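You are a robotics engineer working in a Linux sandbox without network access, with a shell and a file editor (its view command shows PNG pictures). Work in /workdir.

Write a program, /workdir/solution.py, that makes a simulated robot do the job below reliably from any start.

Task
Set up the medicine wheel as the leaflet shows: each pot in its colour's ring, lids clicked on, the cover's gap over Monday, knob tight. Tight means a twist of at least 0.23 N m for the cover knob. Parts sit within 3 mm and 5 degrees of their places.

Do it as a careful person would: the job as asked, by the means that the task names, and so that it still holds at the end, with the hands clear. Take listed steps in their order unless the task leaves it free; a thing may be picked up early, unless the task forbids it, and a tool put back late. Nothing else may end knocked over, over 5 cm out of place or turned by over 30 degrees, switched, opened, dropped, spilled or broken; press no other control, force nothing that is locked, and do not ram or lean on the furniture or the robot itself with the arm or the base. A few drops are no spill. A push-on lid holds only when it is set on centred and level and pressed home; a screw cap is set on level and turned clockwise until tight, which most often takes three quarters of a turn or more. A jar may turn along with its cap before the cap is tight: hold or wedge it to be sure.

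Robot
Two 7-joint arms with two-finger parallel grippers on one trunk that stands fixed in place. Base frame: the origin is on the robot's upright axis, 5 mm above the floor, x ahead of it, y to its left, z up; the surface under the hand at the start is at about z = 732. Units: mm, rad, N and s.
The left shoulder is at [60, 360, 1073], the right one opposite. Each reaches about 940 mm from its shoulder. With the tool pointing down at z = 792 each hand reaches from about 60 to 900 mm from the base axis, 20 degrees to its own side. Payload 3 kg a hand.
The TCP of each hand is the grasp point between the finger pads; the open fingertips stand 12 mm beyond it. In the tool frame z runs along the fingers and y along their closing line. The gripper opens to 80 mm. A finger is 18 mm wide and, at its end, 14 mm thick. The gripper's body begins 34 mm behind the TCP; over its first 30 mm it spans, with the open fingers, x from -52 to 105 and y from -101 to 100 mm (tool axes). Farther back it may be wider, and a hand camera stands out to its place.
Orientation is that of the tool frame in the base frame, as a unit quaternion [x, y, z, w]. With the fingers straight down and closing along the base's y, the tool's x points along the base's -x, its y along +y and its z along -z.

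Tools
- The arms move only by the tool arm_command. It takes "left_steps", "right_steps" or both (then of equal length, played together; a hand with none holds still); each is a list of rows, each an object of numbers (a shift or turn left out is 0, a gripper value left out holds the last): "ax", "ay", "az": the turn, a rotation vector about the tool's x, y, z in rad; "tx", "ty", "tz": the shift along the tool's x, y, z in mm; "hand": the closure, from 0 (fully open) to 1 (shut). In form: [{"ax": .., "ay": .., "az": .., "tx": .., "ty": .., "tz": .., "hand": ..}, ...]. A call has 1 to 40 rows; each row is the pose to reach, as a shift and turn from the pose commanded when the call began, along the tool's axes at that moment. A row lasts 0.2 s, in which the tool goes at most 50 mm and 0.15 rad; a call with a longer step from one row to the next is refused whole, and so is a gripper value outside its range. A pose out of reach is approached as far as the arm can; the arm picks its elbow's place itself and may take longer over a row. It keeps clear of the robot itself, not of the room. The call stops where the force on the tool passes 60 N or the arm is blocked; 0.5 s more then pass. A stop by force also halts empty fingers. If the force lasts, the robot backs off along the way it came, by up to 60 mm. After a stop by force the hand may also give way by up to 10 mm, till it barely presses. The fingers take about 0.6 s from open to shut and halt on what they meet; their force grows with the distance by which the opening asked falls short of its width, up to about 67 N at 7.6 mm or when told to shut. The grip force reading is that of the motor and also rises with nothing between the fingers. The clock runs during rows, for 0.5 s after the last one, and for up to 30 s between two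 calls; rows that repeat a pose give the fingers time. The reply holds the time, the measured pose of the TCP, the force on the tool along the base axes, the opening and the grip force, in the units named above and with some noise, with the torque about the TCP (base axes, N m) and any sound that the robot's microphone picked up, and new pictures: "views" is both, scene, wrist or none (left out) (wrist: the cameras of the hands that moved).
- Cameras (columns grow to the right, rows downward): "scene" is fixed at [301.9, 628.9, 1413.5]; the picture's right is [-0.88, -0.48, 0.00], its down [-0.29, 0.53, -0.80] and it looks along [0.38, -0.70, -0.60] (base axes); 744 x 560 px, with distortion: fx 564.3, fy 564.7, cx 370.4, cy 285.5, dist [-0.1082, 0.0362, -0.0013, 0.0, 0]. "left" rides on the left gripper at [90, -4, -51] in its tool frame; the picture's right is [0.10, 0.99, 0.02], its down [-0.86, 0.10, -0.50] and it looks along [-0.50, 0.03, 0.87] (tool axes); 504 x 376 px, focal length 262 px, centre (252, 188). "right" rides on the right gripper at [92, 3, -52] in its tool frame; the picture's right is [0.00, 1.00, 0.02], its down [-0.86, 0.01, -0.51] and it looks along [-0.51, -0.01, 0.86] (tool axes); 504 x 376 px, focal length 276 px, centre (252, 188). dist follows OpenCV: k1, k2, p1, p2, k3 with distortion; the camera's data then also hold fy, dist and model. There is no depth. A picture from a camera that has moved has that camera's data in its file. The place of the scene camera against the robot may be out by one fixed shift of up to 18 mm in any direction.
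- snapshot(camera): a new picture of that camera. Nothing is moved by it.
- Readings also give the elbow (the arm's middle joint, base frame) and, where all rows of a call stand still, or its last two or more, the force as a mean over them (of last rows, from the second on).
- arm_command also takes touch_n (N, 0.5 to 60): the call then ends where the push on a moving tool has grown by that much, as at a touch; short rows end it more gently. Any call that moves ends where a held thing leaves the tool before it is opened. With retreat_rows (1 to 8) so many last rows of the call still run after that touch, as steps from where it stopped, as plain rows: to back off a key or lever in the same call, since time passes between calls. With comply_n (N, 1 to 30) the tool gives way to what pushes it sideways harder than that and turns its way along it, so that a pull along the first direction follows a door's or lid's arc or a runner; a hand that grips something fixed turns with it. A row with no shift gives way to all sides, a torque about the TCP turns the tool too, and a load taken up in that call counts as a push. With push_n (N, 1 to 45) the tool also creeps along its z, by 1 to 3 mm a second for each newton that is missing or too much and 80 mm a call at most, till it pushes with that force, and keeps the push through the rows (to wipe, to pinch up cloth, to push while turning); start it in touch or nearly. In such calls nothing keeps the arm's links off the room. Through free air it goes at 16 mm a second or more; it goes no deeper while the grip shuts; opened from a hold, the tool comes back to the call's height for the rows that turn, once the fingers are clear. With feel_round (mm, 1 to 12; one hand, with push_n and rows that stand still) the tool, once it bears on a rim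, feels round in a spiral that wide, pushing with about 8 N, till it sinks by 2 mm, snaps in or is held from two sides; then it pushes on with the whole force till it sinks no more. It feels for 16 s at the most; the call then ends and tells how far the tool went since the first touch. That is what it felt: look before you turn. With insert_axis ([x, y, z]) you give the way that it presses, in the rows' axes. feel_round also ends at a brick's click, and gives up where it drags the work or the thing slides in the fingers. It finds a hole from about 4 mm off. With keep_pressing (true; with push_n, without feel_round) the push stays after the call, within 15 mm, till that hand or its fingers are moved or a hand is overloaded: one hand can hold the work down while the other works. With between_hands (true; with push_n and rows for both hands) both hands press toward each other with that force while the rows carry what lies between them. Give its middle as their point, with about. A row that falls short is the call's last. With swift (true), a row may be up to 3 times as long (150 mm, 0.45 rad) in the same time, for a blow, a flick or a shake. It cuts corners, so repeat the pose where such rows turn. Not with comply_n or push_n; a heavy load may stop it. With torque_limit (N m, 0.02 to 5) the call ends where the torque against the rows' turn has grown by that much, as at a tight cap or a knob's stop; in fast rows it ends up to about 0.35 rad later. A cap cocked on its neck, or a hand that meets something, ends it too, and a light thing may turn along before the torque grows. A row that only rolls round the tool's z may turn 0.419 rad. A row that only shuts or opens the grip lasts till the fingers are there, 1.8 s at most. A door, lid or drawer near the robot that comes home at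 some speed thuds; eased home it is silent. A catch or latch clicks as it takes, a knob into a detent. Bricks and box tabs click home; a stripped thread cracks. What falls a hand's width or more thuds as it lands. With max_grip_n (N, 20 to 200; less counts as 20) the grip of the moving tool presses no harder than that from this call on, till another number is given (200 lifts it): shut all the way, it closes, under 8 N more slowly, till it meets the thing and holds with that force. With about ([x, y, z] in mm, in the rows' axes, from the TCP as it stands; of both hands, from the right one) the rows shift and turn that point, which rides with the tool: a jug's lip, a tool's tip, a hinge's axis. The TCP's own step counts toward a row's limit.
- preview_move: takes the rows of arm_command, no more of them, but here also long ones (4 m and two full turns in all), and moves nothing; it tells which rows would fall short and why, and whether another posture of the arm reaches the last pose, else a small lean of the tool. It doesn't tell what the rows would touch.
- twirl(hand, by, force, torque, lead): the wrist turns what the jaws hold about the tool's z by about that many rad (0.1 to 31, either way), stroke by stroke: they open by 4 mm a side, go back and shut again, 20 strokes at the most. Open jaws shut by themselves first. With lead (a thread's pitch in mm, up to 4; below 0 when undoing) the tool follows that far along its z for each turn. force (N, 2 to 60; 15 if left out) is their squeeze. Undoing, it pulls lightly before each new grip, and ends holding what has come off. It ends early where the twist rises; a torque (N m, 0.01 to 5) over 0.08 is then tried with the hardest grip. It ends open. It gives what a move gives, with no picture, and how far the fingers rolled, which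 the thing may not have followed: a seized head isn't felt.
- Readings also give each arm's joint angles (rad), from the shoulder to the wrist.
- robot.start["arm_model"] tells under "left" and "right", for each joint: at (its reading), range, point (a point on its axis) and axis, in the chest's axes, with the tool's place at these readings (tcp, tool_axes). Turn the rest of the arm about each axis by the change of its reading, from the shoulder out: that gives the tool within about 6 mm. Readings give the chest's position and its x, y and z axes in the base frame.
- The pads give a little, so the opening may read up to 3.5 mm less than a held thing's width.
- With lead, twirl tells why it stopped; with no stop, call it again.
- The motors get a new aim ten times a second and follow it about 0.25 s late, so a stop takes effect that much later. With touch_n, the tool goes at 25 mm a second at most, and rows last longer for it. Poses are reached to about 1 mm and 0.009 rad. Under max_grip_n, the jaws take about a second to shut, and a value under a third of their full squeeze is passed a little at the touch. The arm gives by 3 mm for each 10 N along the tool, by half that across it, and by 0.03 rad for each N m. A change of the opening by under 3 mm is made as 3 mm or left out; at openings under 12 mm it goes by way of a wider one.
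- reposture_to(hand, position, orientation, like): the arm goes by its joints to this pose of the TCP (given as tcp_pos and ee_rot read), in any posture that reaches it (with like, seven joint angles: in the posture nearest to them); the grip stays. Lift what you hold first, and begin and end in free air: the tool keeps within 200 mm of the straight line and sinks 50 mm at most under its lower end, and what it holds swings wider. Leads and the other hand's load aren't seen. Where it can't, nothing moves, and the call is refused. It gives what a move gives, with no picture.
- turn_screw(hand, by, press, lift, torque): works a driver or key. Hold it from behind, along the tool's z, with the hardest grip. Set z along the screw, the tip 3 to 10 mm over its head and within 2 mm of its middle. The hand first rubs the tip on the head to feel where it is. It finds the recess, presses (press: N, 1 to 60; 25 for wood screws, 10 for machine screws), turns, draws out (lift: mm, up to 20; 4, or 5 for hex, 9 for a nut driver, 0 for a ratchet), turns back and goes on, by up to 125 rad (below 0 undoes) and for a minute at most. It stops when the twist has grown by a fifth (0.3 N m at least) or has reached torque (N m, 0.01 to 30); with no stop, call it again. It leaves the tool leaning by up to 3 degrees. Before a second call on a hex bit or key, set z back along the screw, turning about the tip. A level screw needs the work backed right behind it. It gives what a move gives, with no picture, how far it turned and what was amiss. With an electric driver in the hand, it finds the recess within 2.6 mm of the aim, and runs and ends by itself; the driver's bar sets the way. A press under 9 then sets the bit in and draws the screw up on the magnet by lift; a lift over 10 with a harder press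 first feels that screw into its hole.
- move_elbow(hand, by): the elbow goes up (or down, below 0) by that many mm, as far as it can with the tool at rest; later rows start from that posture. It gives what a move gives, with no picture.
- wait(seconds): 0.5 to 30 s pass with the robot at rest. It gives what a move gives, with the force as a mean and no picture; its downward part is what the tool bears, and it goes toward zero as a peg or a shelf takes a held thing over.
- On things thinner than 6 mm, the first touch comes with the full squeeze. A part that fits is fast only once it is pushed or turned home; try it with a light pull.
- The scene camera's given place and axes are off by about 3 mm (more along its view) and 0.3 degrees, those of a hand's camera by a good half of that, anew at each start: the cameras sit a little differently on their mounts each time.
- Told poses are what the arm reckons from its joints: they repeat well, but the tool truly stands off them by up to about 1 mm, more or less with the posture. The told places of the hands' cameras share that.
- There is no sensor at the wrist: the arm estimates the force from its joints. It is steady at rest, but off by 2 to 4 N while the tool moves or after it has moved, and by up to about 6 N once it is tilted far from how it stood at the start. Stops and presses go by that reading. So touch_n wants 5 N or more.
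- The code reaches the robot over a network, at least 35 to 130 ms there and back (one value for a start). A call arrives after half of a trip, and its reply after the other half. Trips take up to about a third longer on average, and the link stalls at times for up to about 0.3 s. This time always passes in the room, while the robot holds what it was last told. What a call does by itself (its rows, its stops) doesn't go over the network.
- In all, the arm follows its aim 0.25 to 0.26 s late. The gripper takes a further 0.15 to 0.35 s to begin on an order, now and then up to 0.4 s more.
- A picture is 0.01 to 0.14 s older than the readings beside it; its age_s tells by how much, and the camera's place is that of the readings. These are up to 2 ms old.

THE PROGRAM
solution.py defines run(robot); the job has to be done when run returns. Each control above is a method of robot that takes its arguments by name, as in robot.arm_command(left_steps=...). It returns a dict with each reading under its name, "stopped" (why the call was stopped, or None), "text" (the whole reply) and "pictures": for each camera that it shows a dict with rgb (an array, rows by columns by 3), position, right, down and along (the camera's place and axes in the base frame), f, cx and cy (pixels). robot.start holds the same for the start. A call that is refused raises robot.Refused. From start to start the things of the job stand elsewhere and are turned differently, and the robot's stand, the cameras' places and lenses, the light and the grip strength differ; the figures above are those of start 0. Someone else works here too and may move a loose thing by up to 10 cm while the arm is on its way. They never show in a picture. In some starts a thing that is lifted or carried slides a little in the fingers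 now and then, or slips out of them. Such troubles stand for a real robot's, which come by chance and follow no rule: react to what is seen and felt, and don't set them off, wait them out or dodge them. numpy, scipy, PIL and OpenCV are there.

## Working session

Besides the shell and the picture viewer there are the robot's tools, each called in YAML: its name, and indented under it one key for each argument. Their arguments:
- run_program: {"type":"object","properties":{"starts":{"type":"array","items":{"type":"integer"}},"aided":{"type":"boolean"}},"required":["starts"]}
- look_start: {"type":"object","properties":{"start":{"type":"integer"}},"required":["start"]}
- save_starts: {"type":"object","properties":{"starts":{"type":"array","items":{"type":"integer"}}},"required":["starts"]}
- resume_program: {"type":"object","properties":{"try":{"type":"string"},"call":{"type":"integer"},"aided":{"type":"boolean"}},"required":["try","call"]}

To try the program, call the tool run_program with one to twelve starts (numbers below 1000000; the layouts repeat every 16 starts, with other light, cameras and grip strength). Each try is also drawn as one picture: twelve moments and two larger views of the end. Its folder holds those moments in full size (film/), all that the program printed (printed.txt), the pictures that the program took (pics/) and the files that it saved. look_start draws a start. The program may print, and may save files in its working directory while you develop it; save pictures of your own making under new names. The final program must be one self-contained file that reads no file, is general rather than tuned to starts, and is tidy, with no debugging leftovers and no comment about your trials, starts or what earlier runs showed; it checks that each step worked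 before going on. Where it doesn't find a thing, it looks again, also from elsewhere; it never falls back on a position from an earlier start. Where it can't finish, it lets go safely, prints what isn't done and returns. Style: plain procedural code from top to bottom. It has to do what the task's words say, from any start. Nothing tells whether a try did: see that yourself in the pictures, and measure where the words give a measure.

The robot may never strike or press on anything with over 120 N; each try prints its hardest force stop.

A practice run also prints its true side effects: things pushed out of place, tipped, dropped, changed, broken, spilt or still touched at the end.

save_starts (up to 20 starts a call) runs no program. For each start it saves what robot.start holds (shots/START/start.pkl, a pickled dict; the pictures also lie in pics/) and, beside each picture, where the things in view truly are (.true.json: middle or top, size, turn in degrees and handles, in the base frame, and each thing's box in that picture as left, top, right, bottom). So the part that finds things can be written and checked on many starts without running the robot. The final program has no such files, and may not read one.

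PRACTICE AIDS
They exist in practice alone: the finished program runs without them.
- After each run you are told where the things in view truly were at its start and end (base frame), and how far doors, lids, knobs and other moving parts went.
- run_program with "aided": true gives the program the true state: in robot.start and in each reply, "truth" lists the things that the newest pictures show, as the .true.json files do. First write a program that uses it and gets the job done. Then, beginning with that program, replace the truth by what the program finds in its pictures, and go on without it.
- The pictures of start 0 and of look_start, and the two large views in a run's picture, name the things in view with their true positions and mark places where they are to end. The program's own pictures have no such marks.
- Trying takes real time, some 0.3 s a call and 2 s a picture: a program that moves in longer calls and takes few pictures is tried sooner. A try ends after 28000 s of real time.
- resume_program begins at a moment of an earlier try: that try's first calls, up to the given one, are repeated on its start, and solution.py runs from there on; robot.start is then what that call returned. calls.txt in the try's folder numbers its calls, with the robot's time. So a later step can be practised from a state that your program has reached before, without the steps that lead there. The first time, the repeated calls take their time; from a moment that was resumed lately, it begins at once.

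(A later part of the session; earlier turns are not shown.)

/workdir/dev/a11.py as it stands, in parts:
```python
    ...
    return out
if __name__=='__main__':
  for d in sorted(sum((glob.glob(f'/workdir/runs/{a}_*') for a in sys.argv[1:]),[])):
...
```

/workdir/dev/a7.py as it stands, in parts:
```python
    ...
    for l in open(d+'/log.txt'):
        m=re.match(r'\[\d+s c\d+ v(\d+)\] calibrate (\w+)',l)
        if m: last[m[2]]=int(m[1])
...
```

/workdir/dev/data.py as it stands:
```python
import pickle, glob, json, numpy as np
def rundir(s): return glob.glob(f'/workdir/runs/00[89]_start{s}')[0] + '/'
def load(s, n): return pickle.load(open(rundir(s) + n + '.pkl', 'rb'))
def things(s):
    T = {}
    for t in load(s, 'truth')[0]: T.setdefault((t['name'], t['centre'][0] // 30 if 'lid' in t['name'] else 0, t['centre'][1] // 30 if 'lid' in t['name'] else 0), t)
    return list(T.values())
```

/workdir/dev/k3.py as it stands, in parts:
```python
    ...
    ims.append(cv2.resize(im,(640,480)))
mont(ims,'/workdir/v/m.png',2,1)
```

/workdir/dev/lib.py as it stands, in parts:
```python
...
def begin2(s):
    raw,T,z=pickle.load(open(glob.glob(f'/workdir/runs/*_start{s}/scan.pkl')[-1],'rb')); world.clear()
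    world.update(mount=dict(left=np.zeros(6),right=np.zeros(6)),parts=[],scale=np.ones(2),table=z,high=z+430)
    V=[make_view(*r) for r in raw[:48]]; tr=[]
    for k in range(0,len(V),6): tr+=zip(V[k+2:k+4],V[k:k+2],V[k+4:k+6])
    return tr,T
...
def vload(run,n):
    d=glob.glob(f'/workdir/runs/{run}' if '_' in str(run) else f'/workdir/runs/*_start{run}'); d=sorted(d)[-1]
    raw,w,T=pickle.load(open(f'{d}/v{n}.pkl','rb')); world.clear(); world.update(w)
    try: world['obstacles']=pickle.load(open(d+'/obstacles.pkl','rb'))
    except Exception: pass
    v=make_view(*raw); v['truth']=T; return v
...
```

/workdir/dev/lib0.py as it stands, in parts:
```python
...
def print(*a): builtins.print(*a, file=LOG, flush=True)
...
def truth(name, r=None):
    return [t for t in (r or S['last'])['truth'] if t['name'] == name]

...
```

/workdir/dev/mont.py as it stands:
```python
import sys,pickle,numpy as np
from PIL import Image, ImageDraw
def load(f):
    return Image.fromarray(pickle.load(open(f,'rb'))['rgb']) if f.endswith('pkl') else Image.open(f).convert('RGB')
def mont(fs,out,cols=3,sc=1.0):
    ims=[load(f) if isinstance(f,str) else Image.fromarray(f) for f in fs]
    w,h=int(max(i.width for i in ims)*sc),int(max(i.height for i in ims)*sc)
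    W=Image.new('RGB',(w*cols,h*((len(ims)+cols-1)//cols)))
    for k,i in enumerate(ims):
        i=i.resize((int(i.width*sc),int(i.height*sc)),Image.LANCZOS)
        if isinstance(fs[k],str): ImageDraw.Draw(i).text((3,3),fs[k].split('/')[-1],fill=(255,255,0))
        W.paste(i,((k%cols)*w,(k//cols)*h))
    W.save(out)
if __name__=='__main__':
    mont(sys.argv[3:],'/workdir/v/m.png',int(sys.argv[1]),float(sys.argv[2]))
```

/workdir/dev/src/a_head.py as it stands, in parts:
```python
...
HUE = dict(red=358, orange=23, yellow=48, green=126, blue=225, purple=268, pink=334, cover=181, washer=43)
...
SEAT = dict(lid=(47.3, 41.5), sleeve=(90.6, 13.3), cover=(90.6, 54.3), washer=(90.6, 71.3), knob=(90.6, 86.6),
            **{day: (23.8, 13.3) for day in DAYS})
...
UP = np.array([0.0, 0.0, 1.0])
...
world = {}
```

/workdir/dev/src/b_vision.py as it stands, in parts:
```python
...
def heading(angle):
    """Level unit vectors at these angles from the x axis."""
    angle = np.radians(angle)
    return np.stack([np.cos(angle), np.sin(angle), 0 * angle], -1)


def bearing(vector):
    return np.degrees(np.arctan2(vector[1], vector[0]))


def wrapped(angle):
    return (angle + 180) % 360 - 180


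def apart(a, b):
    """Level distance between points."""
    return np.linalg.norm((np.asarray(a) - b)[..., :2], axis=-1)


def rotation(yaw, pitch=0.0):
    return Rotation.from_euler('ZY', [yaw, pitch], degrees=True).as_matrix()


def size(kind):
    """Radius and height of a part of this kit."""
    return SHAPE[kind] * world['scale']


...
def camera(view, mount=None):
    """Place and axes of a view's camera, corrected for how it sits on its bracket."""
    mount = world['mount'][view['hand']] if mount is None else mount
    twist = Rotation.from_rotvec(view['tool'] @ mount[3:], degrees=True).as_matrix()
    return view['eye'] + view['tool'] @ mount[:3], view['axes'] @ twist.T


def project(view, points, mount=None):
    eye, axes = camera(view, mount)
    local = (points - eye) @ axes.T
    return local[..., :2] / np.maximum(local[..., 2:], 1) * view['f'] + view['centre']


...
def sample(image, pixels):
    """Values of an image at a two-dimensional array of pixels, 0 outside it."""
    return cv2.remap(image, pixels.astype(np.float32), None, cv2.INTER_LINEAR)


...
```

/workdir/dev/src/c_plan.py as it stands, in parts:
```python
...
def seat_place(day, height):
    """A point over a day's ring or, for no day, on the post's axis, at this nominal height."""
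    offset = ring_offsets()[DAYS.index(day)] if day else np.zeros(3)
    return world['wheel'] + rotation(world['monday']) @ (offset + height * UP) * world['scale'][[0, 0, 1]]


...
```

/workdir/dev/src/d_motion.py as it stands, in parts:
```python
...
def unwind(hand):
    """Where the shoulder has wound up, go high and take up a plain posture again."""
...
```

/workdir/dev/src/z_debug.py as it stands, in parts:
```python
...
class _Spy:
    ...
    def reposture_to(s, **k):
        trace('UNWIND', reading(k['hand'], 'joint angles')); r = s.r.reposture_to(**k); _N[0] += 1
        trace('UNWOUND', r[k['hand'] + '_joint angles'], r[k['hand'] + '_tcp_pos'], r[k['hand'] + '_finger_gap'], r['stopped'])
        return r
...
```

run_program:
  starts: [49,50,51,53,54,60]
  aided: true

```text
start 49: the program crashed; ended at 241 s after 149 calls; force stops 0; side effects: week knob is still touched; picture: runs/014_start49/film.png
truly, at the start (base frame, mm): medicine wheel base middle [625.0, 78.0, 749.0], turned 93.0 degrees; red pot middle [506.0, -40.0, 719.0], turned 89.0 degrees; orange pot middle [613.0, 358.0, 719.0], turned 150.0 degrees; yellow pot middle [435.0, 263.0, 719.0], turned -15.0 degrees; green pot middle [455.0, 309.0, 719.0], turned 56.0 degrees; blue pot middle [377.0, 229.0, 719.0], turned -11.0 degrees; purple pot middle [584.0, 267.0, 719.0], turned 130.0 degrees; pink pot middle [406.0, 122.0, 719.0], turned 24.0 degrees; centre sleeve middle [722.0, 263.0, 722.0], turned 5.0 degrees; slotted cover middle [789.0, -228.0, 710.0], turned 74.0 degrees; thick washer middle [397.0, -12.0, 705.0], turned -107.0 degrees; pot lid middle [474.0, 158.0, 707.0], turned -66.0 degrees; pot lid middle [703.0, 431.0, 707.0], turned 157.0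 degrees; pot lid middle [625.0, -366.0, 707.0], turned -96.0 degrees; pot lid middle [420.0, -330.0, 707.0], turned 108.0 degrees; pot lid middle [508.0, -104.0, 707.0], turned 175.0 degrees
truly, at the end (base frame, mm): medicine wheel base middle [625.0, 78.0, 749.0], turned 93.0 degrees; red pot middle [506.0, -40.0, 719.0], turned 89.0 degrees; orange pot middle [613.0, 358.0, 719.0], turned 150.0 degrees; yellow pot middle [435.0, 263.0, 719.0], turned -15.0 degrees; green pot middle [455.0, 309.0, 719.0], turned 56.0 degrees; blue pot middle [377.0, 229.0, 719.0], turned -11.0 degrees; purple pot middle [584.0, 267.0, 719.0], turned 130.0 degrees; pink pot middle [406.0, 122.0, 719.0], turned 24.0 degrees; centre sleeve middle [722.0, 263.0, 722.0], turned 6.0 degrees; slotted cover middle [789.0, -228.0, 710.0], turned 74.0 degrees; thick washer middle [397.0, -12.0, 705.0], turned -107.0 degrees; pot lid middle [474.0, 158.0, 707.0], turned -66.0 degrees; pot lid middle [584.0, 225.0, 707.0], turned 36.0 degrees; pot lid middle [625.0, -366.0, 707.0], turned -96.0 degrees; pot lid middle [420.0, -330.0, 707.0], turned 108.0 degrees; pot lid middle [508.0, -104.0, 707.0], turned 175.0 degrees
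Not finished: row 1 steps farther than a row can; nothing moved
Traceback (most recent call last):
  File "solution.py", line 1334, in run
    _run(_Spy(robot))
    ~~~~^^^^^^^^^^^^^
  File "solution.py", line 1295, in run
    park(hand)
    ~~~~^^^^^^
  File "solution.py", line 803, in park
    travel(hand, rest)
    ~~~~~~^^^^^^^^^^^^
  File "solution.py", line 797, in travel
    return not move(hand, *path, goal)
               ~~~~^^^^^^^^^^^^^^^^^^^
  File "solution.py", line 738, in move
    return move_hands({hand: waypoints}, **options)
  File "solution.py", line 722, in move_hands
    stopped = command(**{f'{hand}_steps': rows(hand, leg[1:]) for hand, leg in legs.items()}, **options)
  File "solution.py", line 684, in command
    reply = world['reply'] = world['robot'].arm_command(**arguments)
                             ~~~~~~~~~~~~~~~~~~~~~~~~~~^^^^^^^^^^^^^
  File "solution.py", line 1314, in arm_command
    r = s.r.arm_command(**k); _N[0] += 1
Refused: row 1 steps farther than a row can; nothing moved

start 50: the program ran to its end; ended at 500 s after 289 calls; force stops 0; side effects: none; picture: runs/014_start50/film.png
truly, at the start (base frame, mm): medicine wheel base middle [708.0, -113.0, 857.0], turned -110.0 degrees; red pot middle [856.0, 89.0, 828.0], turned -66.0 degrees; orange pot middle [766.0, 210.0, 828.0], turned -126.0 degrees; yellow pot middle [837.0, 205.0, 828.0], turned -90.0 degrees; green pot middle [484.0, 169.0, 828.0], turned -84.0 degrees; blue pot middle [510.0, 229.0, 828.0], turned -145.0 degrees; purple pot middle [752.0, 114.0, 828.0], turned 71.0 degrees; pink pot middle [654.0, 118.0, 828.0], turned -12.0 degrees; centre sleeve middle [458.0, 106.0, 831.0], turned 42.0 degrees; slotted cover middle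 [834.0, -382.0, 819.0], turned -3.0 degrees; thick washer middle [659.0, -386.0, 814.0], turned 78.0 degrees; pot lid middle [515.0, -24.0, 816.0], turned 73.0 degrees; pot lid middle [394.0, -253.0, 816.0], turned 82.0 degrees; pot lid middle [551.0, -508.0, 816.0], turned -156.0 degrees; pot lid middle [533.0, -347.0, 816.0], turned -23.0 degrees; pot lid middle [546.0, -265.0, 816.0], turned -175.0 degrees
truly, at the end (base frame, mm): medicine wheel base middle [708.0, -113.0, 857.0], turned -110.0 degrees; red pot middle [856.0, 89.0, 828.0], turned -66.0 degrees; orange pot middle [720.0, -87.0, 847.0], turned -92.0 degrees; yellow pot middle [837.0, 205.0, 828.0], turned -90.0 degrees; green pot middle [484.0, 169.0, 828.0], turned -84.0 degrees; blue pot middle [510.0, 229.0, 828.0], turned -145.0 degrees; purple pot middle [629.0, 224.0, 827.0], turned 126.0 degrees; pink pot middle [654.0, 118.0, 828.0], turned -12.0 degrees; centre sleeve middle [378.0, -172.0, 823.0], turned -167.0 degrees; slotted cover middle [834.0, -382.0, 819.0], turned -3.0 degrees; thick washer middle [656.0, -428.0, 822.0], turned 151.0 degrees; pot lid middle [525.0, -127.0, 816.0], turned -123.0 degrees; pot lid middle [394.0, -253.0, 816.0], turned 82.0 degrees; pot lid middle [551.0, -508.0, 816.0], turned -156.0 degrees; pot lid middle [533.0, -347.0, 816.0], turned -23.0 degrees; pot lid middle [546.0, -265.0, 816.0], turned -175.0 degrees

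start 51: the program ran to its end; ended at 528 s after 293 calls; force stops 0; side effects: none; picture: runs/014_start51/film.png
truly, at the start (base frame, mm): medicine wheel base middle [551.0, -21.0, 810.0], turned -163.0 degrees; red pot middle [540.0, 276.0, 781.0], turned -143.0 degrees; orange pot middle [627.0, 147.0, 781.0], turned -32.0 degrees; yellow pot middle [815.0, -151.0, 781.0], turned -41.0 degrees; green pot middle [658.0, 329.0, 781.0], turned 119.0 degrees; blue pot middle [797.0, -38.0, 781.0], turned -102.0 degrees; purple pot middle [717.0, -26.0, 781.0], turned -5.0 degrees; pink pot middle [689.0, 172.0, 781.0], turned 67.0 degrees; centre sleeve middle [735.0, 195.0, 785.0], turned 89.0 degrees; slotted cover middle [776.0, -345.0, 773.0], turned -84.0 degrees; thick washer middle [586.0, -342.0, 768.0], turned -94.0 degrees; pot lid middle [522.0, -237.0, 770.0], turned 171.0 degrees; pot lid middle [845.0, -243.0, 770.0], turned 50.0 degrees; pot lid middle [748.0, -131.0, 770.0], turned 23.0 degrees; pot lid middle [604.0, -265.0, 770.0], turned 158.0 degrees; pot lid middle [809.0, 103.0, 770.0], turned -142.0 degrees
truly, at the end (base frame, mm):

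start 53: the program crashed; ended at 227 s after 151 calls; force stops 1, the hardest at 60 N; side effects: the hand isn't clear of week sleeve; picture: runs/014_start53/film.png
truly, at the start (base frame, mm): medicine wheel base middle [752.0, 50.0, 785.0], turned -93.0 degrees; red pot middle [859.0, 431.0, 757.0], turned -129.0 degrees; orange pot middle [890.0, 333.0, 757.0], turned 148.0 degrees; yellow pot middle [538.0, 135.0, 757.0], turned 58.0 degrees; green pot middle [901.0, 234.0, 757.0], turned -120.0 degrees; blue pot middle [635.0, 334.0, 757.0], turned 38.0 degrees; purple pot middle [744.0, 198.0, 757.0], turned 21.0 degrees; pink pot middle [782.0, 335.0, 757.0], turned -4.0 degrees; centre sleeve middle [581.0, 80.0, 760.0], turned -108.0 degrees; slotted cover middle [875.0, -257.0, 749.0], turned -107.0 degrees; thick washer middle [685.0, -424.0, 744.0], turned 86.0 degrees; pot lid middle [434.0, -284.0, 746.0], turned -63.0 degrees; pot lid middle [500.0, -220.0, 746.0], turned 71.0 degrees; pot lid middle [819.0, 231.0, 746.0], turned 77.0 degrees; pot lid middle [540.0, -315.0, 746.0], turned -33.0 degrees; pot lid middle [535.0, 17.0, 746.0], turned -95.0 degrees
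truly, at the end (base frame, mm): medicine wheel base middle [752.0, 50.0, 785.0], turned -93.0 degrees; red pot middle [859.0, 431.0, 757.0], turned -129.0 degrees; orange pot middle [890.0, 333.0, 757.0], turned 148.0 degrees; yellow pot middle [538.0, 135.0, 757.0], turned 58.0 degrees; green pot middle [901.0, 234.0, 757.0], turned -120.0 degrees; blue pot middle [635.0, 334.0, 757.0], turned 38.0 degrees; purple pot middle [744.0, 198.0, 757.0], turned 21.0 degrees; pink pot middle [782.0, 335.0, 757.0], turned -4.0 degrees; centre sleeve middle [582.0, 83.0, 760.0], turned -108.0 degrees; slotted cover middle [875.0, -257.0, 749.0], turned -107.0 degrees; thick washer middle [685.0, -424.0, 744.0], turned 86.0 degrees; pot lid middle [500.0, -220.0, 746.0], turned 71.0 degrees; pot lid middle [819.0, 231.0, 746.0], turned 77.0 degrees; pot lid middle [540.0, -315.0, 746.0], turned -33.0 degrees; pot lid middle [535.0, 17.0, 746.0], turned -95.0 degrees; cover knob middle [711.0, -68.0, 749.0], turned 125.0 degrees
Not finished: row 1 steps farther than a row can; nothing moved
Traceback (most recent call last):
  File "solution.py", line 1334, in run
    _run(_Spy(robot))
    ~~~~^^^^^^^^^^^^^
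  File "solution.py", line 1295, in run
    park(hand)
    ~~~~^^^^^^
  File "solution.py", line 803, in park
    travel(hand, rest)
    ~~~~~~^^^^^^^^^^^^
  File "solution.py", line 797, in travel
    return not move(hand, *path, goal)
               ~~~~^^^^^^^^^^^^^^^^^^^
  File "solution.py", line 738, in move
    return move_hands({hand: waypoints}, **options)
  File "solution.py", line 722, in move_hands
    stopped = command(**{f'{hand}_steps': rows(hand, leg[1:]) for hand, leg in legs.items()}, **options)
  File "solution.py", line 684, in command
    reply = world['reply'] = world['robot'].arm_command(**arguments)
                             ~~~~~~~~~~~~~~~~~~~~~~~~~~^^^^^^^^^^^^^
  File "solution.py", line 1314, in arm_command
    r = s.r.arm_command(**k); _N[0] += 1
Refused: row 1 steps farther than a row can; nothing moved

start 54: the program ran to its end; ended at 507 s after 297 calls; force stops 0; side effects: none; picture: runs/014_start54/film.png
truly, at the start (base frame, mm): medicine wheel base middle [656.0, 16.0, 800.0], turned -80.0 degrees; red pot middle [766.0, 322.0, 773.0], turned -17.0 degrees; orange pot middle [715.0, 204.0, 773.0], turned -164.0 degrees; yellow pot middle [632.0, 246.0, 773.0], turned -46.0 degrees; green pot middle [796.0, 260.0, 773.0], turned 38.0 degrees; blue pot middle [692.0, 386.0, 773.0], turned -88.0 degrees; purple pot middle [444.0, 26.0, 773.0], turned 153.0 degrees; pink pot middle [465.0, 78.0, 773.0], turned 49.0 degrees; centre sleeve middle [480.0, 204.0, 776.0], turned 30.0 degrees; slotted cover middle [866.0, -233.0, 765.0], turned -80.0 degrees; thick washer middle [624.0, -141.0, 760.0], turned -89.0 degrees; pot lid middle [613.0, -279.0, 762.0], turned -2.0 degrees; pot lid middle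 [469.0, -116.0, 762.0], turned 28.0 degrees; pot lid middle [716.0, -149.0, 762.0], turned -96.0 degrees; pot lid middle [460.0, -273.0, 762.0], turned -8.0 degrees; pot lid middle [796.0, -59.0, 762.0], turned 87.0 degrees
truly, at the end (base frame, mm):

start 60: the program ran to its end; ended at 484 s after 287 calls; force stops 0; side effects: none; picture: runs/014_start60/film.png
truly, at the start (base frame, mm): medicine wheel base middle [623.0, 113.0, 727.0], turned -92.0 degrees; red pot middle [636.0, 418.0, 697.0], turned 112.0 degrees; orange pot middle [456.0, 96.0, 697.0], turned 4.0 degrees; yellow pot middle [725.0, 396.0, 697.0], turned -40.0 degrees; green pot middle [518.0, 224.0, 697.0], turned 112.0 degrees; blue pot middle [764.0, 149.0, 697.0], turned 30.0 degrees; purple pot middle [383.0, 285.0, 697.0], turned -90.0 degrees; pink pot middle [788.0, 509.0, 697.0], turned -55.0 degrees; centre sleeve middle [545.0, 337.0, 701.0], turned 46.0 degrees; slotted cover middle [812.0, -177.0, 688.0], turned 88.0 degrees; thick washer middle [824.0, -60.0, 683.0], turned -127.0 degrees; pot lid middle [679.0, 273.0, 685.0], turned 97.0 degrees; pot lid middle [705.0, -368.0, 685.0], turned 83.0 degrees; pot lid middle [689.0, -177.0, 685.0], turned 134.0 degrees; pot lid middle [638.0, -58.0, 685.0], turned 8.0 degrees; pot lid middle [526.0, -133.0, 685.0], turned -26.0 degrees
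truly, at the end (base frame, mm): medicine wheel base middle [623.0, 113.0, 727.0], turned -92.0 degrees; yellow pot middle [725.0, 396.0, 697.0], turned -40.0 degrees; blue pot middle [600.0, 128.0, 716.0], turned 26.0 degrees; pink pot middle [788.0, 509.0, 697.0], turned -55.0 degrees; slotted cover middle [812.0, -177.0, 688.0], turned 88.0 degrees; thick washer middle [646.0, -114.0, 692.0], turned 50.0 degrees; pot lid middle [679.0, 273.0, 685.0], turned 97.0 degrees; pot lid middle [705.0, -368.0, 685.0], turned 83.0 degrees; pot lid middle [689.0, -177.0, 685.0], turned 134.0 degrees; pot lid middle [638.0, -58.0, 685.0], turned 8.0 degrees; pot lid middle [634.0, 31.0, 707.0], turned -10.0 degrees; pot lid middle [698.0, -40.0, 685.0], turned 122.0 degrees; pot lid middle [421.0, -120.0, 685.0], turned 26.0 degrees; cover knob middle [385.0, -96.0, 697.0], turned -20.0 degrees; book middle [521.0, -387.0, 780.0], turned -26.0 degrees
```

```bash
cd /workdir/runs && for s in 49 53; do echo "== $s"; grep -v SEEN 014_start$s/log.txt | tail -n 7 | cut -c1-250; tail -n 4 014_start$s/replies.txt | cut -c1-520; done; grep -hE "TIP|UNW|STOP" 014_start{50,51,54,60}/log.txt | cut -c1-140; grep -c "out of reach" 014*/replies.txt
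```

```text
== 49
[214s c136 v69] part knob [ 647.57 -206.99  701.  ] -0.0 0.71
[221s c141 v70] hold knob [ 4.82  0.   15.27 16.  ]  -0.51 -0.4
[222s c142 v70] TIP knob 130 [ 405.    -75.    835.57  196.   -109.  ] 14.66
[225s c143 v70] UNWIND [ 2.51 -0.75 -1.84  1.43 -0.62  1.76 -2.77]
[225s c144 v70] UNWOUND [0.117, 0.108, -0.07, 1.847, 0.009, 1.189, 0.038] [649.9, -330.4, 1103.8] 30.7 None
[239s c147 v70] SOUND ['heard: thud']
[241s c147 v70] END cpu 32.53
143 225.1 right 7 {} [647.6, -206.1, 1102.7] F [1.2, -1.9, -0.5] T [0.19, 0.22, -0.04] gap 30.7 q [2.51, -0.749, -1.836, 1.426, -0.62, 1.763, -2.772] []
145 237.7 right 34 {} [406.5, -73.1, 963.8] F [-2.1, -2.5, -0.8] T [0.13, -0.17, 0.34] gap 30.7 q [0.672, 0.26, 0.33, 2.854, -2.456, 1.925, -0.094] []
146 239.2 right 4 {} [406.6, -74.4, 860.8] F [-0.7, -1.5, -0.2] T [0.12, 0.0, 0.34] gap 30.7 q [0.686, 0.703, 0.281, 2.688, -2.499, 2.196, -0.014] ["right hand out of reach, approached as far as the arm can: row 4 (row 4: the arm would meet the robot's body; short by 26.0 mm and 0.0 rad)"]
147 240.6 right 1 {'max_grip_n': 30} [406.6, -74.5, 860.8] F [-0.8, -1.6, 0.0] T [0.11, 0.0, 0.35] gap 59.5 q [0.686, 0.703, 0.281, 2.688, -2.499, 2.196, -0.014] ['heard: thud']
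== 53
[209s c138 v71] part knob [ 665.56 -175.49  739.7 ] 0.0 0.91
[210s c140 v72] part knob [ 665.98 -175.18  739.7 ] 0.0 0.71
[216s c145 v73] hold knob [ 4.18 -0.   15.87 16.  ]  -0.01 -1.56
[218s c146 v73] TIP knob 140 [ 705.   -150.    884.27  124.   -109.  ] 14.11
[224s c148 v73] STOP stopped in row 4 (right hand): the arm was blocked; the commanded pose is now the measured one
[225s c149 v73] SOUND ['heard: thud', 'stops so far: 2, the hardest at 60 N']
[226s c149 v73] END cpu 34.86
146 218.1 right 5 {} [665.3, -175.0, 859.7] F [-1.5, -0.7, -3.5] T [0.25, -0.29, 0.04] gap 34.3 q [0.464, 0.487, -0.155, 2.07, 0.482, 0.367, -0.794] ['stops so far: 1, the hardest at 60 N']
147 223.7 right 24 {} [705.0, -149.6, 1014.4] F [-1.1, 2.5, -0.3] T [0.09, 0.1, -0.15] gap 34.3 q [1.189, 0.92, -0.705, 1.662, -1.354, 1.484, -0.756] ['stops so far: 1, the hardest at 60 N']
148 225.3 right 4 {} [705.2, -150.4, 891.5] F [-3.3, 0.5, -0.7] T [0.05, 0.29, 0.28] gap 34.3 q [1.11, 1.182, -0.623, 1.501, -1.251, 1.501, -0.66] ['the right wrist leant on something, up to 36 N', 'stops so far: 2, the hardest at 60 N', 'stopped in row 4 (right hand): the arm was blocked; the commanded pose is now the measured one']
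149 226.4 right 1 {'max_grip_n': 30} [705.3, -150.3, 891.6] F [-3.5, 0.5, -0.8] T [0.02, 0.28, 0.3] gap 60.3 q [1.11, 1.18, -0.623, 1.501, -1.253, 1.501, -0.661] ['heard: thud', 'stops so far: 2, the hardest at 60 N']
[168s c115 v61] TIP lid 100 [ 510.   -150.    917.39   68.    -96.  ] 11.79
[215s c141 v70] TIP knob 140 [ 495.    -15.    954.27  148.   -109.  ] 14.41
[268s c167 v79] TIP purple 30 [630.   225.   853.29  36.   -64.  ] 8.78
[318s c193 v88] TIP sleeve 30 [ 420.   -150.    853.09   96.    -64.  ] 8.36
[320s c194 v88] UNWIND [ 1.98 -0.03 -1.09  1.74 -0.06  1.14  0.13]
[320s c195 v88] UNWOUND [0.136, 0.11, -0.093, 1.503, 0.012, 1.531, 0.044] [650.4, -329.5, 1238.0] 26.9 None
[370s c221 v97] TIP washer 30 [ 645.   -405.    853.09   40.    -64.  ] 8.36
[168s c115 v61] TIP lid 100 [ 525.   -210.    871.99   32.    -96.  ] 12.97
[222s c142 v70] TIP knob 140 [ 540.    180.    908.87 -136.   -109.  ] 14.76
[276s c168 v79] TIP yellow 30 [ 525.   -210.    807.69  148.    -64.  ] 9.55
[279s c169 v79] UNWIND [ 2.86 -1.09 -1.6   0.86 -1.3   1.61  0.47]
[279s c170 v79] UNWOUND [-0.14, 0.091, 0.202, 1.656, -0.021, 1.398, 0.066] [649.9, -329.6, 1188.6] 32.1 None
[337s c196 v88] TIP sleeve 30 [765.   270.   807.69 -88.   -64.  ] 9.36
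[388s c223 v97] TIP washer 50 [720.    75.   827.69 176.   -64.  ] 9.83
[388s c224 v97] STOP stopped in row 4 (right hand): the held thing left the tool; the commanded pose is now the measured one
[476s c266 v112] UNWIND [ 1.99  0.99 -2.67  2.48  0.39  1.6  -0.88]
[476s c267 v112] UNWOUND [0.012, 0.091, 0.04, 1.651, -0.005, 1.401, 0.049] [650.1, -330.4, 1188.5] 47.1 None
[170s c114 v61] TIP lid 100 [ 540.   -195.    864.49  -12.    -96.  ] 13.28
[223s c141 v70] TIP knob 150 [ 570.    165.    910.87  -92.   -109.  ] 14.56
[272s c166 v79] TIP orange 40 [ 720.    180.    809.69 -172.    -64.  ] 9.82
[319s c191 v88] TIP sleeve 30 [480.   195.   799.69 -56.   -64.  ] 8.34
[365s c217 v97] TIP washer 30 [540.   255.   799.69  32.   -64.  ] 8.5
[455s c268 v115] STOP stopped in row 5 (right hand): the held thing left the tool; the commanded pose is now the measured one
[161s c114 v61] TIP lid 100 [ 405.   -150.    786.99   52.    -96.  ] 11.64
[214s c141 v70] TIP knob 130 [ 465.    -30.    814.07 -156.   -109.  ] 14.84
[260s c166 v79] TIP green 30 [ 480.    240.    722.89 -132.    -64.  ] 9.52
[304s c191 v88] TIP sleeve 40 [570.   300.   732.89   4.   -64.  ] 8.0
[354s c218 v97] TIP washer 30 [ 615.   -135.    722.69  136.    -64.  ] 9.24
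[395s c236 v103] UNWIND [ 2.04  1.   -2.6   2.7   0.46  1.39 -0.88]
[395s c237 v103] UNWOUND [0.155, 0.113, -0.11, 1.854, 0.014, 1.178, 0.04] [650.4, 329.8, 1099.1] 42.0 None
014_start49/replies.txt:1
014_start50/replies.txt:2
014_start51/replies.txt:1
014_start53/replies.txt:0
014_start54/replies.txt:0
014_start60/replies.txt:0
```

```bash
cd /workdir/dev && grep -m1 "stops so far" ../runs/014_start53/replies.txt | cut -c1-400; grep -h "out of reach" ../runs/014_start5[01]/replies.txt | sed -E 's/ F .*gap/ gap/' | cut -c1-300; cat > f0.py <<'EOF'
from lib import *
def cases(pattern='014_*'):
    out=[]
    for d in sorted(glob.glob('/workdir/runs/'+pattern)):
        L=[l for l in open(d+'/log.txt') if 'SEEN' in l]
        for k in range(0,len(L)-5,6):
            ns=[int(re.search(r'v(\d+)\]',l)[1]) for l in L[k:k+6]]; kind=L[k].split()[4]
            T=[t for l in L[k:k+6] for t in eval(l[l.index(' [',5):])]
            vload(d.split('/')[-1],ns[-1]); tcp=world[world['busy']]['pose'][:3]
            out.append((d.split('/')[-1],kind,ns,min(T,key=lambda t:apart(tcp,np.array(t['centre']))) if T else None))
    return out
if __name__=='__main__':
  from mont import mont
  ims=[]
  for i,(d,kind,ns,t) in enumerate(cases()):
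    vload(d,ns[0])
    print(i,d,kind,t and (np.array(t['centre'])-world['table']*UP,t['yaw'],t.get('tilt'),round(apart(world['wheel'],np.array(t['centre'])))))
    if t and (kind in('lid','knob')):
        for n in ns[3:5]:
            v=vload(d,n); c=project(v,np.array(t['centre'])).astype(int); im=np.clip(v['rgb']*(1.2 if kind=='lid' else 2.5),0,255).astype(np.uint8)
            im=cv2.resize(np.pad(im,((300,300),(300,300),(0,0)))[c[1]+250:c[1]+350,c[0]+250:c[0]+350],(180,180),interpolation=cv2.INTER_CUBIC)
            cv2.putText(im,f'{i} {t.get("tilt")}',(4,14),0,.5,(255,255,0)); ims.append(im)
  mont(ims,'/workdir/v/m.png',8,1)
EOF
python3 f0.py
```

```text
90 110.8 left 1 {} [752.3, 50.7, 842.0] F [-0.1, 0.9, 1.8] T [0.07, 0.05, -0.02] gap 0.1 q [0.047, 1.042, 0.583, 1.189, -0.572, 1.068, 0.25] ['stops so far: 1, the hardest at 60 N', 'stopped in row 1 (left hand): the force on the tool passed its limit at 60 N (the readings are from after the stop); the commanded pose is now the measured one']
248 420.6 left 12 {} [730.4, -79.7, 949.3] gap 33.1 q [0.696, 1.182, -0.386, 0.534, 0.367, 1.461, 0.499] ['left hand out of reach, approached as far as the arm can: row 12 (row 12: the arm is stretched; short by 19.0 mm and 0.0 rad)']
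250 422.6 left 3 {} [729.3, -79.0, 958.4] gap 60.1 q [0.714, 1.141, -0.394, 0.592, 0.361, 1.445, 0.494] ['left hand out of reach, approached as far as the arm can: row 1 (row 1: the arm is stretched; short by 20.0 mm and 0.0 rad)']
169 278.8 right 7 {} [813.9, -151.2, 1177.4] gap 32.1 q [2.859, -1.087, -1.604, 0.864, -1.302, 1.607, 0.468] ['right hand out of reach, approached as far as the arm can: row 7 (row 7: joint 1 at its end (1 is at the shoulder); short by 11.0 mm and 0.0 rad)']
0 014_start49 lid (array([584. , 225. ,   6.1]), 36.0, 180, 153)
1 014_start50 lid (array([ 525. , -127. ,    6.3]), -123.0, 180, 184)
2 014_start50 knob None
3 014_start50 purple (array([629. , 224. ,  17.1]), 126.0, 90, 347)
4 014_start50 sleeve (array([ 378. , -172. ,   13.3]), -167.0, 90, 335)
5 014_start50 washer (array([ 656. , -428. ,   12.3]), 151.0, 90, 319)
6 014_start50 orange (array([720. , -87. ,  37.1]), -92.0, 35, 29)
7 014_start50 lid None
8 014_start51 lid (array([ 602. , -163. ,    5.7]), -174.0, 0, 150)
9 014_start51 knob None
10 014_start51 yellow (array([ 518. , -226. ,   16.7]), 48.0, 90, 207)
11 014_start51 sleeve (array([741. , 280. ,  12.7]), 173.0, 90, 356)
12 014_start51 washer None
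13 014_start51 orange None
14 014_start51 lid None
15 014_start53 lid (array([584. , -83. ,   6.3]), -70.0, 0, 214)
16 014_start54 lid None
17 014_start54 knob None
18 014_start54 orange None
19 014_start54 sleeve None
20 014_start54 washer None
21 014_start54 yellow None
22 014_start54 lid None
23 014_start60 lid None
24 014_start60 knob None
25 014_start60 green (array([451. , 233. ,  17.5]), 141.0, 90, 210)
26 014_start60 sleeve (array([533. , 322. ,  13.5]), -77.0, 90, 228)
27 014_start60 washer (array([ 646. , -114. ,   12.7]), 50.0, 90, 228)
28 014_start60 blue (array([600. , 128. ,  36.5]), 26.0, 22, 27)
29 014_start60 lid (array([634. ,  31. ,  27.5]), -10.0, 25, 82)
```

View /workdir/v/m.png

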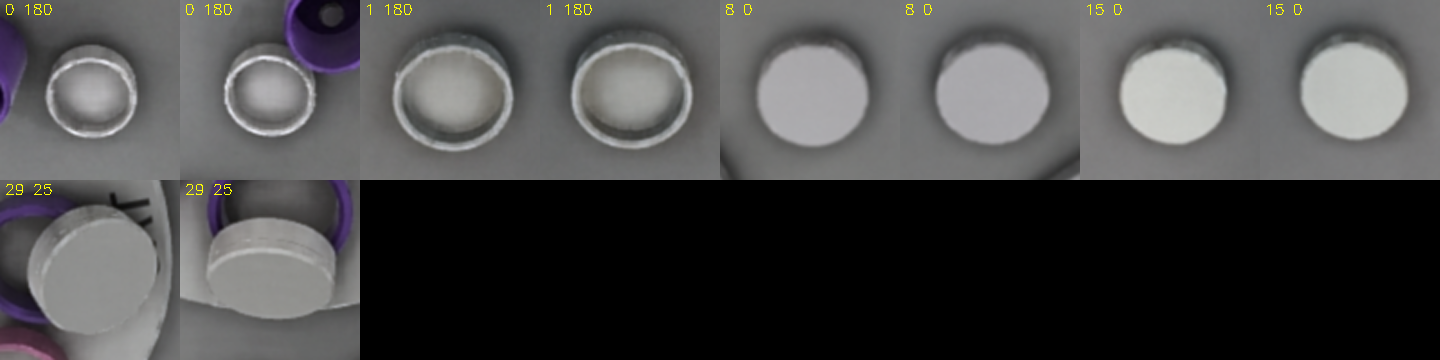

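```bash
cd /workdir/dev && awk '$1>=86 && $1<=92' ../runs/014_start53/replies.txt | cut -c1-330;  awk '$1>=88 && $1<=91' ../runs/013_start53/replies.txt | cut -c1-330; grep -E "calib" ../runs/014_start53/log.txt ../runs/013_start53/log.txt; python3 - <<'EOF'
from f0 import *
from mont import mont
ims=[]
for i,(d,kind,ns,t) in enumerate(cases()):
    if kind=='knob':
        for n in (ns[0],ns[4]):
            v=vload(d,n); im=np.clip(v['rgb']*2,0,255).astype(np.uint8); cv2.putText(im,f'{i}',(4,14),0,.5,(255,255,0)); ims.append(im)
mont(ims,'/workdir/v/m.png',4,0.8)
EOF
```

```text
86 103.5 left 5 {} [731.9, 58.2, 878.8] F [0.0, 0.8, 0.8] T [-0.17, 0.06, 0.03] gap 80.0 q [0.005, 0.908, 0.592, 1.335, -0.529, 1.061, 0.26] []
88 107.0 left 3 {} [751.5, 51.0, 860.6] F [-0.3, -0.7, 0.4] T [0.09, 0.06, 0.09] gap 0.0 q [0.056, 1.002, 0.565, 1.199, -0.536, 1.084, 0.237] []
89 110.2 left 22 {'touch_n': 7} [752.3, 51.0, 841.9] F [0.3, 2.1, 0.7] T [-0.13, 0.19, 0.15] gap 0.0 q [0.047, 1.044, 0.583, 1.187, -0.572, 1.07, 0.25] ["stopped in row 13 (left hand): the force on the tool changed by as much as was asked; the commanded pose now lies on the row's line, as far along as the tool got"]
90 110.8 left 1 {} [752.3, 50.7, 842.0] F [-0.1, 0.9, 1.8] T [0.07, 0.05, -0.02] gap 0.1 q [0.047, 1.042, 0.583, 1.189, -0.572, 1.068, 0.25] ['stops so far: 1, the hardest at 60 N', 'stopped in row 1 (left hand): the force on the tool passed its limit at 60 N (the readings are from after the stop); the commanded pose is now the 
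91 117.9 left 24 {} [330.3, 479.4, 1178.8] F [1.1, 1.7, 1.7] T [-0.23, 0.04, 0.0] gap 79.8 q [-0.693, -0.871, 0.194, 2.522, 0.145, 1.48, -0.583] ['stops so far: 1, the hardest at 60 N']
92 123.2 right 22 {} [614.7, -104.4, 769.3] F [-0.2, -1.8, -2.3] T [0.26, 0.06, 0.22] gap 0.0 q [0.543, 0.675, -0.106, 1.951, 0.131, 0.522, 0.346] ['stops so far: 1, the hardest at 60 N']
88 108.5 left 3 {} [752.1, 50.6, 860.6] F [0.5, -0.2, 2.0] T [0.0, 0.22, 0.15] gap 0.0 q [0.045, 1.016, 0.59, 1.187, -0.557, 1.1, 0.246] []
89 111.8 left 22 {'touch_n': 7} [752.4, 50.7, 843.5] F [0.5, 1.9, 0.7] T [-0.23, -0.03, 0.28] gap 0.0 q [0.054, 1.04, 0.574, 1.182, -0.56, 1.073, 0.248] ["stopped in row 14 (left hand): the force on the tool changed by as much as was asked; the commanded pose now lies on the row's line, as far along as the tool got"]
90 112.6 left 1 {} [751.7, 51.0, 858.6] F [1.1, -0.2, 0.2] T [0.07, 0.22, 0.08] gap 0.0 q [0.049, 1.014, 0.581, 1.192, -0.55, 1.093, 0.244] []
91 118.6 left 19 {} [329.6, 479.8, 1176.2] F [0.2, 0.6, 1.5] T [-0.06, 0.02, -0.08] gap 80.0 q [-0.674, -0.873, 0.18, 2.532, 0.136, 1.471, -0.578] []
../runs/014_start53/log.txt:[104s c87 v53] calibrate left [751.98  50.59 177.1  751.91  50.09 176.97   1.01  -1.19  -0.25  -0.91  -0.08  -0.2   -0.07] [0.89 0.93 0.91 0.89 0.9 ]
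../runs/014_start53/log.txt:[111s c90 v53] calibrate left [751.98  50.6  177.12 752.1   50.34 176.97   1.01  -1.12  -0.38  -0.69  -0.1   -0.22  -0.1 ] [0.88 0.93 0.89 0.89 0.89]
../runs/014_start53/log.txt:[147s c104 v58] calibrate right [751.09  50.13 177.05 750.54  50.17 177.09   1.01  -1.25  -1.47   1.06   0.15  -0.06   0.27] [0.87 0.88 0.86 0.81 0.87]
../runs/013_start53/log.txt:[104s c87 v53] calibrate left [752.03  50.67 177.13 751.67  50.45 177.04   1.01  -1.09  -0.44  -1.03  -0.09  -0.18  -0.11] [0.9  0.92 0.89 0.87 0.89]
../runs/013_start53/log.txt:[113s c90 v53] calibrate left [752.03  50.68 177.15 751.85  50.65 177.05   1.01  -1.03  -0.55  -1.14  -0.11  -0.2   -0.14] [0.91 0.94 0.89 0.86 0.9 ]
../runs/013_start53/log.txt:[146s c104 v58] calibrate right [750.97  50.29 177.04 750.57  49.84 177.11   1.01  -1.37  -1.33   0.59   0.17  -0.05   0.28] [0.89 0.88 0.9  0.85 0.87]
```

View /workdir/v/m.png

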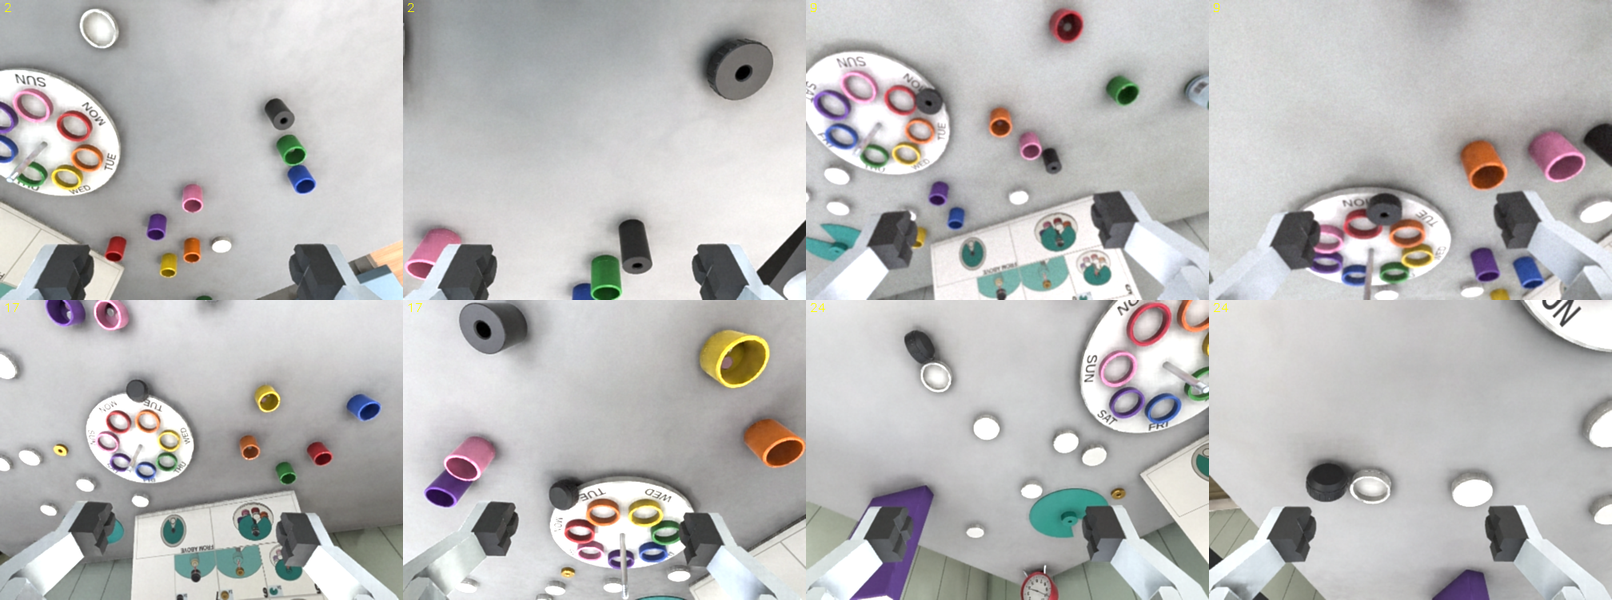

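```bash
cd /workdir/dev
cat > new_search.py <<'EOF'
def unit(vectors):
    return vectors / (np.linalg.norm(vectors, axis=-1, keepdims=True) + 1e-9)


def own_colour(view, kind):
    """A picture that is 1 where a view has a colour that this kind of part may show, and 0 elsewhere."""
    hue, saturation, value = cv2.split(view['hsv'])
    if kind in HUE:
        return np.float32((abs(wrapped(hue - HUE[kind])) < 18) & (saturation > 0.2)) * view['free']
    return np.float32((value > 60) & (saturation < 0.2) if kind == 'lid' else (value < 70) & (saturation < 0.4)) * view['free']


def likeness(view, kind, centres, axes, blur):
    """How well a view bears out the edges of parts with these centres and axes, give or take blur."""
    radius, height = size(kind)
    height *= 0.8 if kind == 'knob' else 0.97
    eye = camera(view)[0]
    ray = unit(eye - centres)[:, None]
    facing = axes[:, None] * np.sign((axes[:, None] * ray).sum(2, keepdims=True))
    side = unit(np.cross(facing, ray))
    cos, sin, _ = heading(np.r_[10:360:20, 190:360:20, 0, 0, 180, 180]).T[..., None]
    level = np.r_[[0.5] * 18, [-0.5] * 9, [-0.2, 0.2] * 2][:, None]
    points = centres[:, None] + height * level * facing + radius * (cos * side + sin * np.cross(facing, side))
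    outward = unit(cos * side * (facing * ray).sum(2, keepdims=True) + sin * np.cross(ray, side))
    inner, outer = project(view, points - blur * outward), project(view, points + blur * outward)
    inside, outside = sample(view['rgb'], inner), sample(view['rgb'], outer)
    contrast = abs(inside - outside).sum(2) / ((inside + outside).sum(2) + 60)
    return (np.tanh(contrast / 0.05) * sample(own_colour(view, kind), inner) * sample(view['free'], outer)).mean(1)


def search_part(views, part, near, reach):
    """Centre, axis and score of the best match for a part that may lie any way up within reach of near."""
    def scores(centres, axes, blur):
        shares = np.sort([likeness(view, kind, centres, axes, blur) for view in views], axis=0)
        lowest = centres[:, 2] - abs(axes[:, 2]) * height / 2 - apart(axes, 0) * radius
        return (shares[1:].mean(0) * .75 + .25 * shares[0]) * (lowest > world['table'] - 3) * (cdist(centres, others).min(1) > 22)

    kind, random = part['kind'], np.random.default_rng(0)
    radius, height = size(kind)
    others = [(seat_place(other['day'], SEAT[other['kind']][1]) if other['seated'] else other['place']) + size(other['kind'])[1] / 2 * UP
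              for other in world['parts'] if other is not part]
    centres = np.append(near[:2], world['table']) + random.uniform([-reach, -reach, 3], [reach, reach, 100], (1200000, 3))
    centres = centres[(centres[:, 2] < world['table'] + 30) | (apart(centres, world['wheel']) < 130)]
    shown = sum(sample(own_colour(view, kind), project(view, centres[:len(centres) // 100 * 100].reshape(-1, 100, 3))) for view in views)
    centres = centres[np.flatnonzero(shown > len(views) - 1.5)][:200000 if reach > 50 else 30000]
    axes = unit(random.normal(size=centres.shape) + 1000 * UP * (random.random((len(centres), 1)) < 0.15))
    pixel = np.mean([np.linalg.norm(view['eye'] - near) / view['f'] for view in views])
    best = np.concatenate([scores(centres[k:k + 5000], axes[k:k + 5000], 4) for k in range(0, len(centres), 5000)])
    for keep, blur, rounds in ((2000, 3, 12), (300, 2, 30), (40, 1.3 * pixel, 120)):
        chosen = np.argsort(-best)[:keep]
        centres, axes = centres[chosen], axes[chosen]
        best = scores(centres, axes, blur)
        for step in blur * np.geomspace(0.6, 0.15, rounds):
            tried = centres + random.normal(0, step, centres.shape), unit(axes + random.normal(0, 1.5 * step / radius, axes.shape))
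            score = scores(*tried, blur)
            better = score > best
            centres[better], axes[better], best[better] = tried[0][better], tried[1][better], score[better]
    return centres[best.argmax()], axes[best.argmax()], best.max()
EOF
cat > f1.py <<'EOF'
from f0 import *
from scipy.spatial.distance import cdist
import lib
if 'search_part' not in globals(): exec(open('new_search.py').read())
from mont import mont
C=cases(); ims=[]
def sketch(v,kind,c,a,txt):
    im=cv2.resize(np.clip(v['rgb']*1.4,0,255).astype(np.uint8),None,fx=3,fy=3,interpolation=cv2.INTER_CUBIC); r,h=size(kind); R=rotation(bearing(a),np.degrees(np.arccos(a[2])))
    for z,col in ((h/2,(0,255,0)),(-h/2,(255,0,255))):
        for u in project(v,c+(r*heading(np.arange(0,360,15.))+z*UP)@R.T): cv2.circle(im,tuple(((u+.5)*3).astype(int)),1,col,-1)
    u=(project(v,c)*3).astype(int); w=int(3*2*max(r,20)*v['f']/np.linalg.norm(c-v['eye'])); im=cv2.resize(cv2.getRectSubPix(im,(2*w,2*w),tuple(map(float,u))),(150,150),interpolation=cv2.INTER_AREA)
    cv2.putText(im,txt,(2,12),0,.45,(255,255,0)); return im
if __name__=='__main__':
  for i in (map(int,sys.argv[1:]) if sys.argv[1:] else range(len(C))):
    d,kind,ns,t=C[i]; V=[vload(d,n) for n in ns[::-1]][::-1]; t0=time.time()
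    part=min((p for p in world['parts'] if p['kind']==kind),key=lambda p:apart(p['place'],V[0]['tcp'])-1000*p.get('used',0))
    c,a,s=search_part(V[:3],part,part['place'],220); ims.append(sketch(V[0],kind,c,a,f'{i} {s:.2f}'))
    c2,a2,s2=search_part(V[3:],part,c,12) if t else (c,a,0)
    if t: ims.append(sketch(V[4],kind,c2,a2,f'{i} near {s2:.2f}'))
    print(i,kind,round(s,2),round(s2,2),*((c-t['centre'],c2-t['centre'],t.get('tilt')) if t else ()),round(np.degrees(np.arccos(abs(a[2])))),round(np.degrees(np.arccos(a2[2]))),round(time.time()-t0),flush=True)
  mont(ims,'/workdir/v/m.png',10,1)
EOF
OMP_NUM_THREADS=1 timeout 570 python3 f1.py
```

```text
0 lid 0.95 0.99 [-2.17  0.    6.69] [-0.35 -0.34  0.85] 180 9 1 6
1 lid 1.0 0.98 [ 0.04 -0.62  1.49] [-0.43 -0.53  1.26] 180 8 1 6
2 knob 0.74 0 6 6 1
3 purple 0.92 0.89 [-0.13  0.04 -0.02] [-0.31 -0.61 -0.2 ] 90 87 89 4
4 sleeve 0.9 0.94 [ 0.45 -0.69 -0.07] [ 0.05 -0.47 -1.01] 90 88 90 3
5 washer 0.89 0.91 [-0.4   0.42 -1.25] [-0.82  0.33 -0.17] 90 85 92 3
6 orange 0.99 0.97 [-0.87 -0.9   0.04] [-0.48 -0.01  1.73] 35 38 143 4
7 lid 1.0 0 5 5 4
8 lid 0.92 0.94 [-1.51  0.59  2.95] [-0.46  0.09  1.09] 0 12 178 5
9 knob 0.99 0 24 24 1
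10 yellow 0.96 0.95 [-0.75  0.04 -1.4 ] [-0.67 -0.28 -1.24] 90 90 90 4
11 sleeve 0.93 0.94 [-0.5  -0.05 -0.56] [ 0.11 -0.15 -1.35] 90 87 91 2
12 washer 0.63 0 66 66 2
13 orange 0.96 0 3 3 2
14 lid 1.0 0 5 5 4
15 lid 0.74 0.98 [-0.69 -0.85  1.29] [-1.11 -0.48  0.33] 0 1 1 6
16 lid 0.97 0 2 2 4
17 knob 0.99 0 19 161 1
18 orange 0.99 0 1 1 2
19 sleeve 0.85 0 41 41 1
20 washer 0.92 0 88 88 2
21 yellow 0.75 0 86 94 2
22 lid 1.0 0 4 4 4
23 lid 1.0 0 7 7 4
24 knob 0.88 0 87 87 1
25 green 0.91 0.92 [-0.25  0.18 -0.75] [ 0.19 -0.04  0.1 ] 90 87 91 4
26 sleeve 0.89 0.96 [-0.4   0.11  0.51] [-0.16 -0.28 -0.53] 90 89 90 3
27 washer 0.89 0.95 [-0.95 -0.51  1.87] [-0.65  0.11 -0.34] 90 89 90 4
28 blue 0.97 0.85 [-0.59 -1.1  -0.03] [-0.28 -0.52  0.62] 22 23 22 5
29 lid 0.93 0.91 [ 0.14 -0.43 -3.66] [-0.07 -0.19  0.19] 25 6 24 6
```

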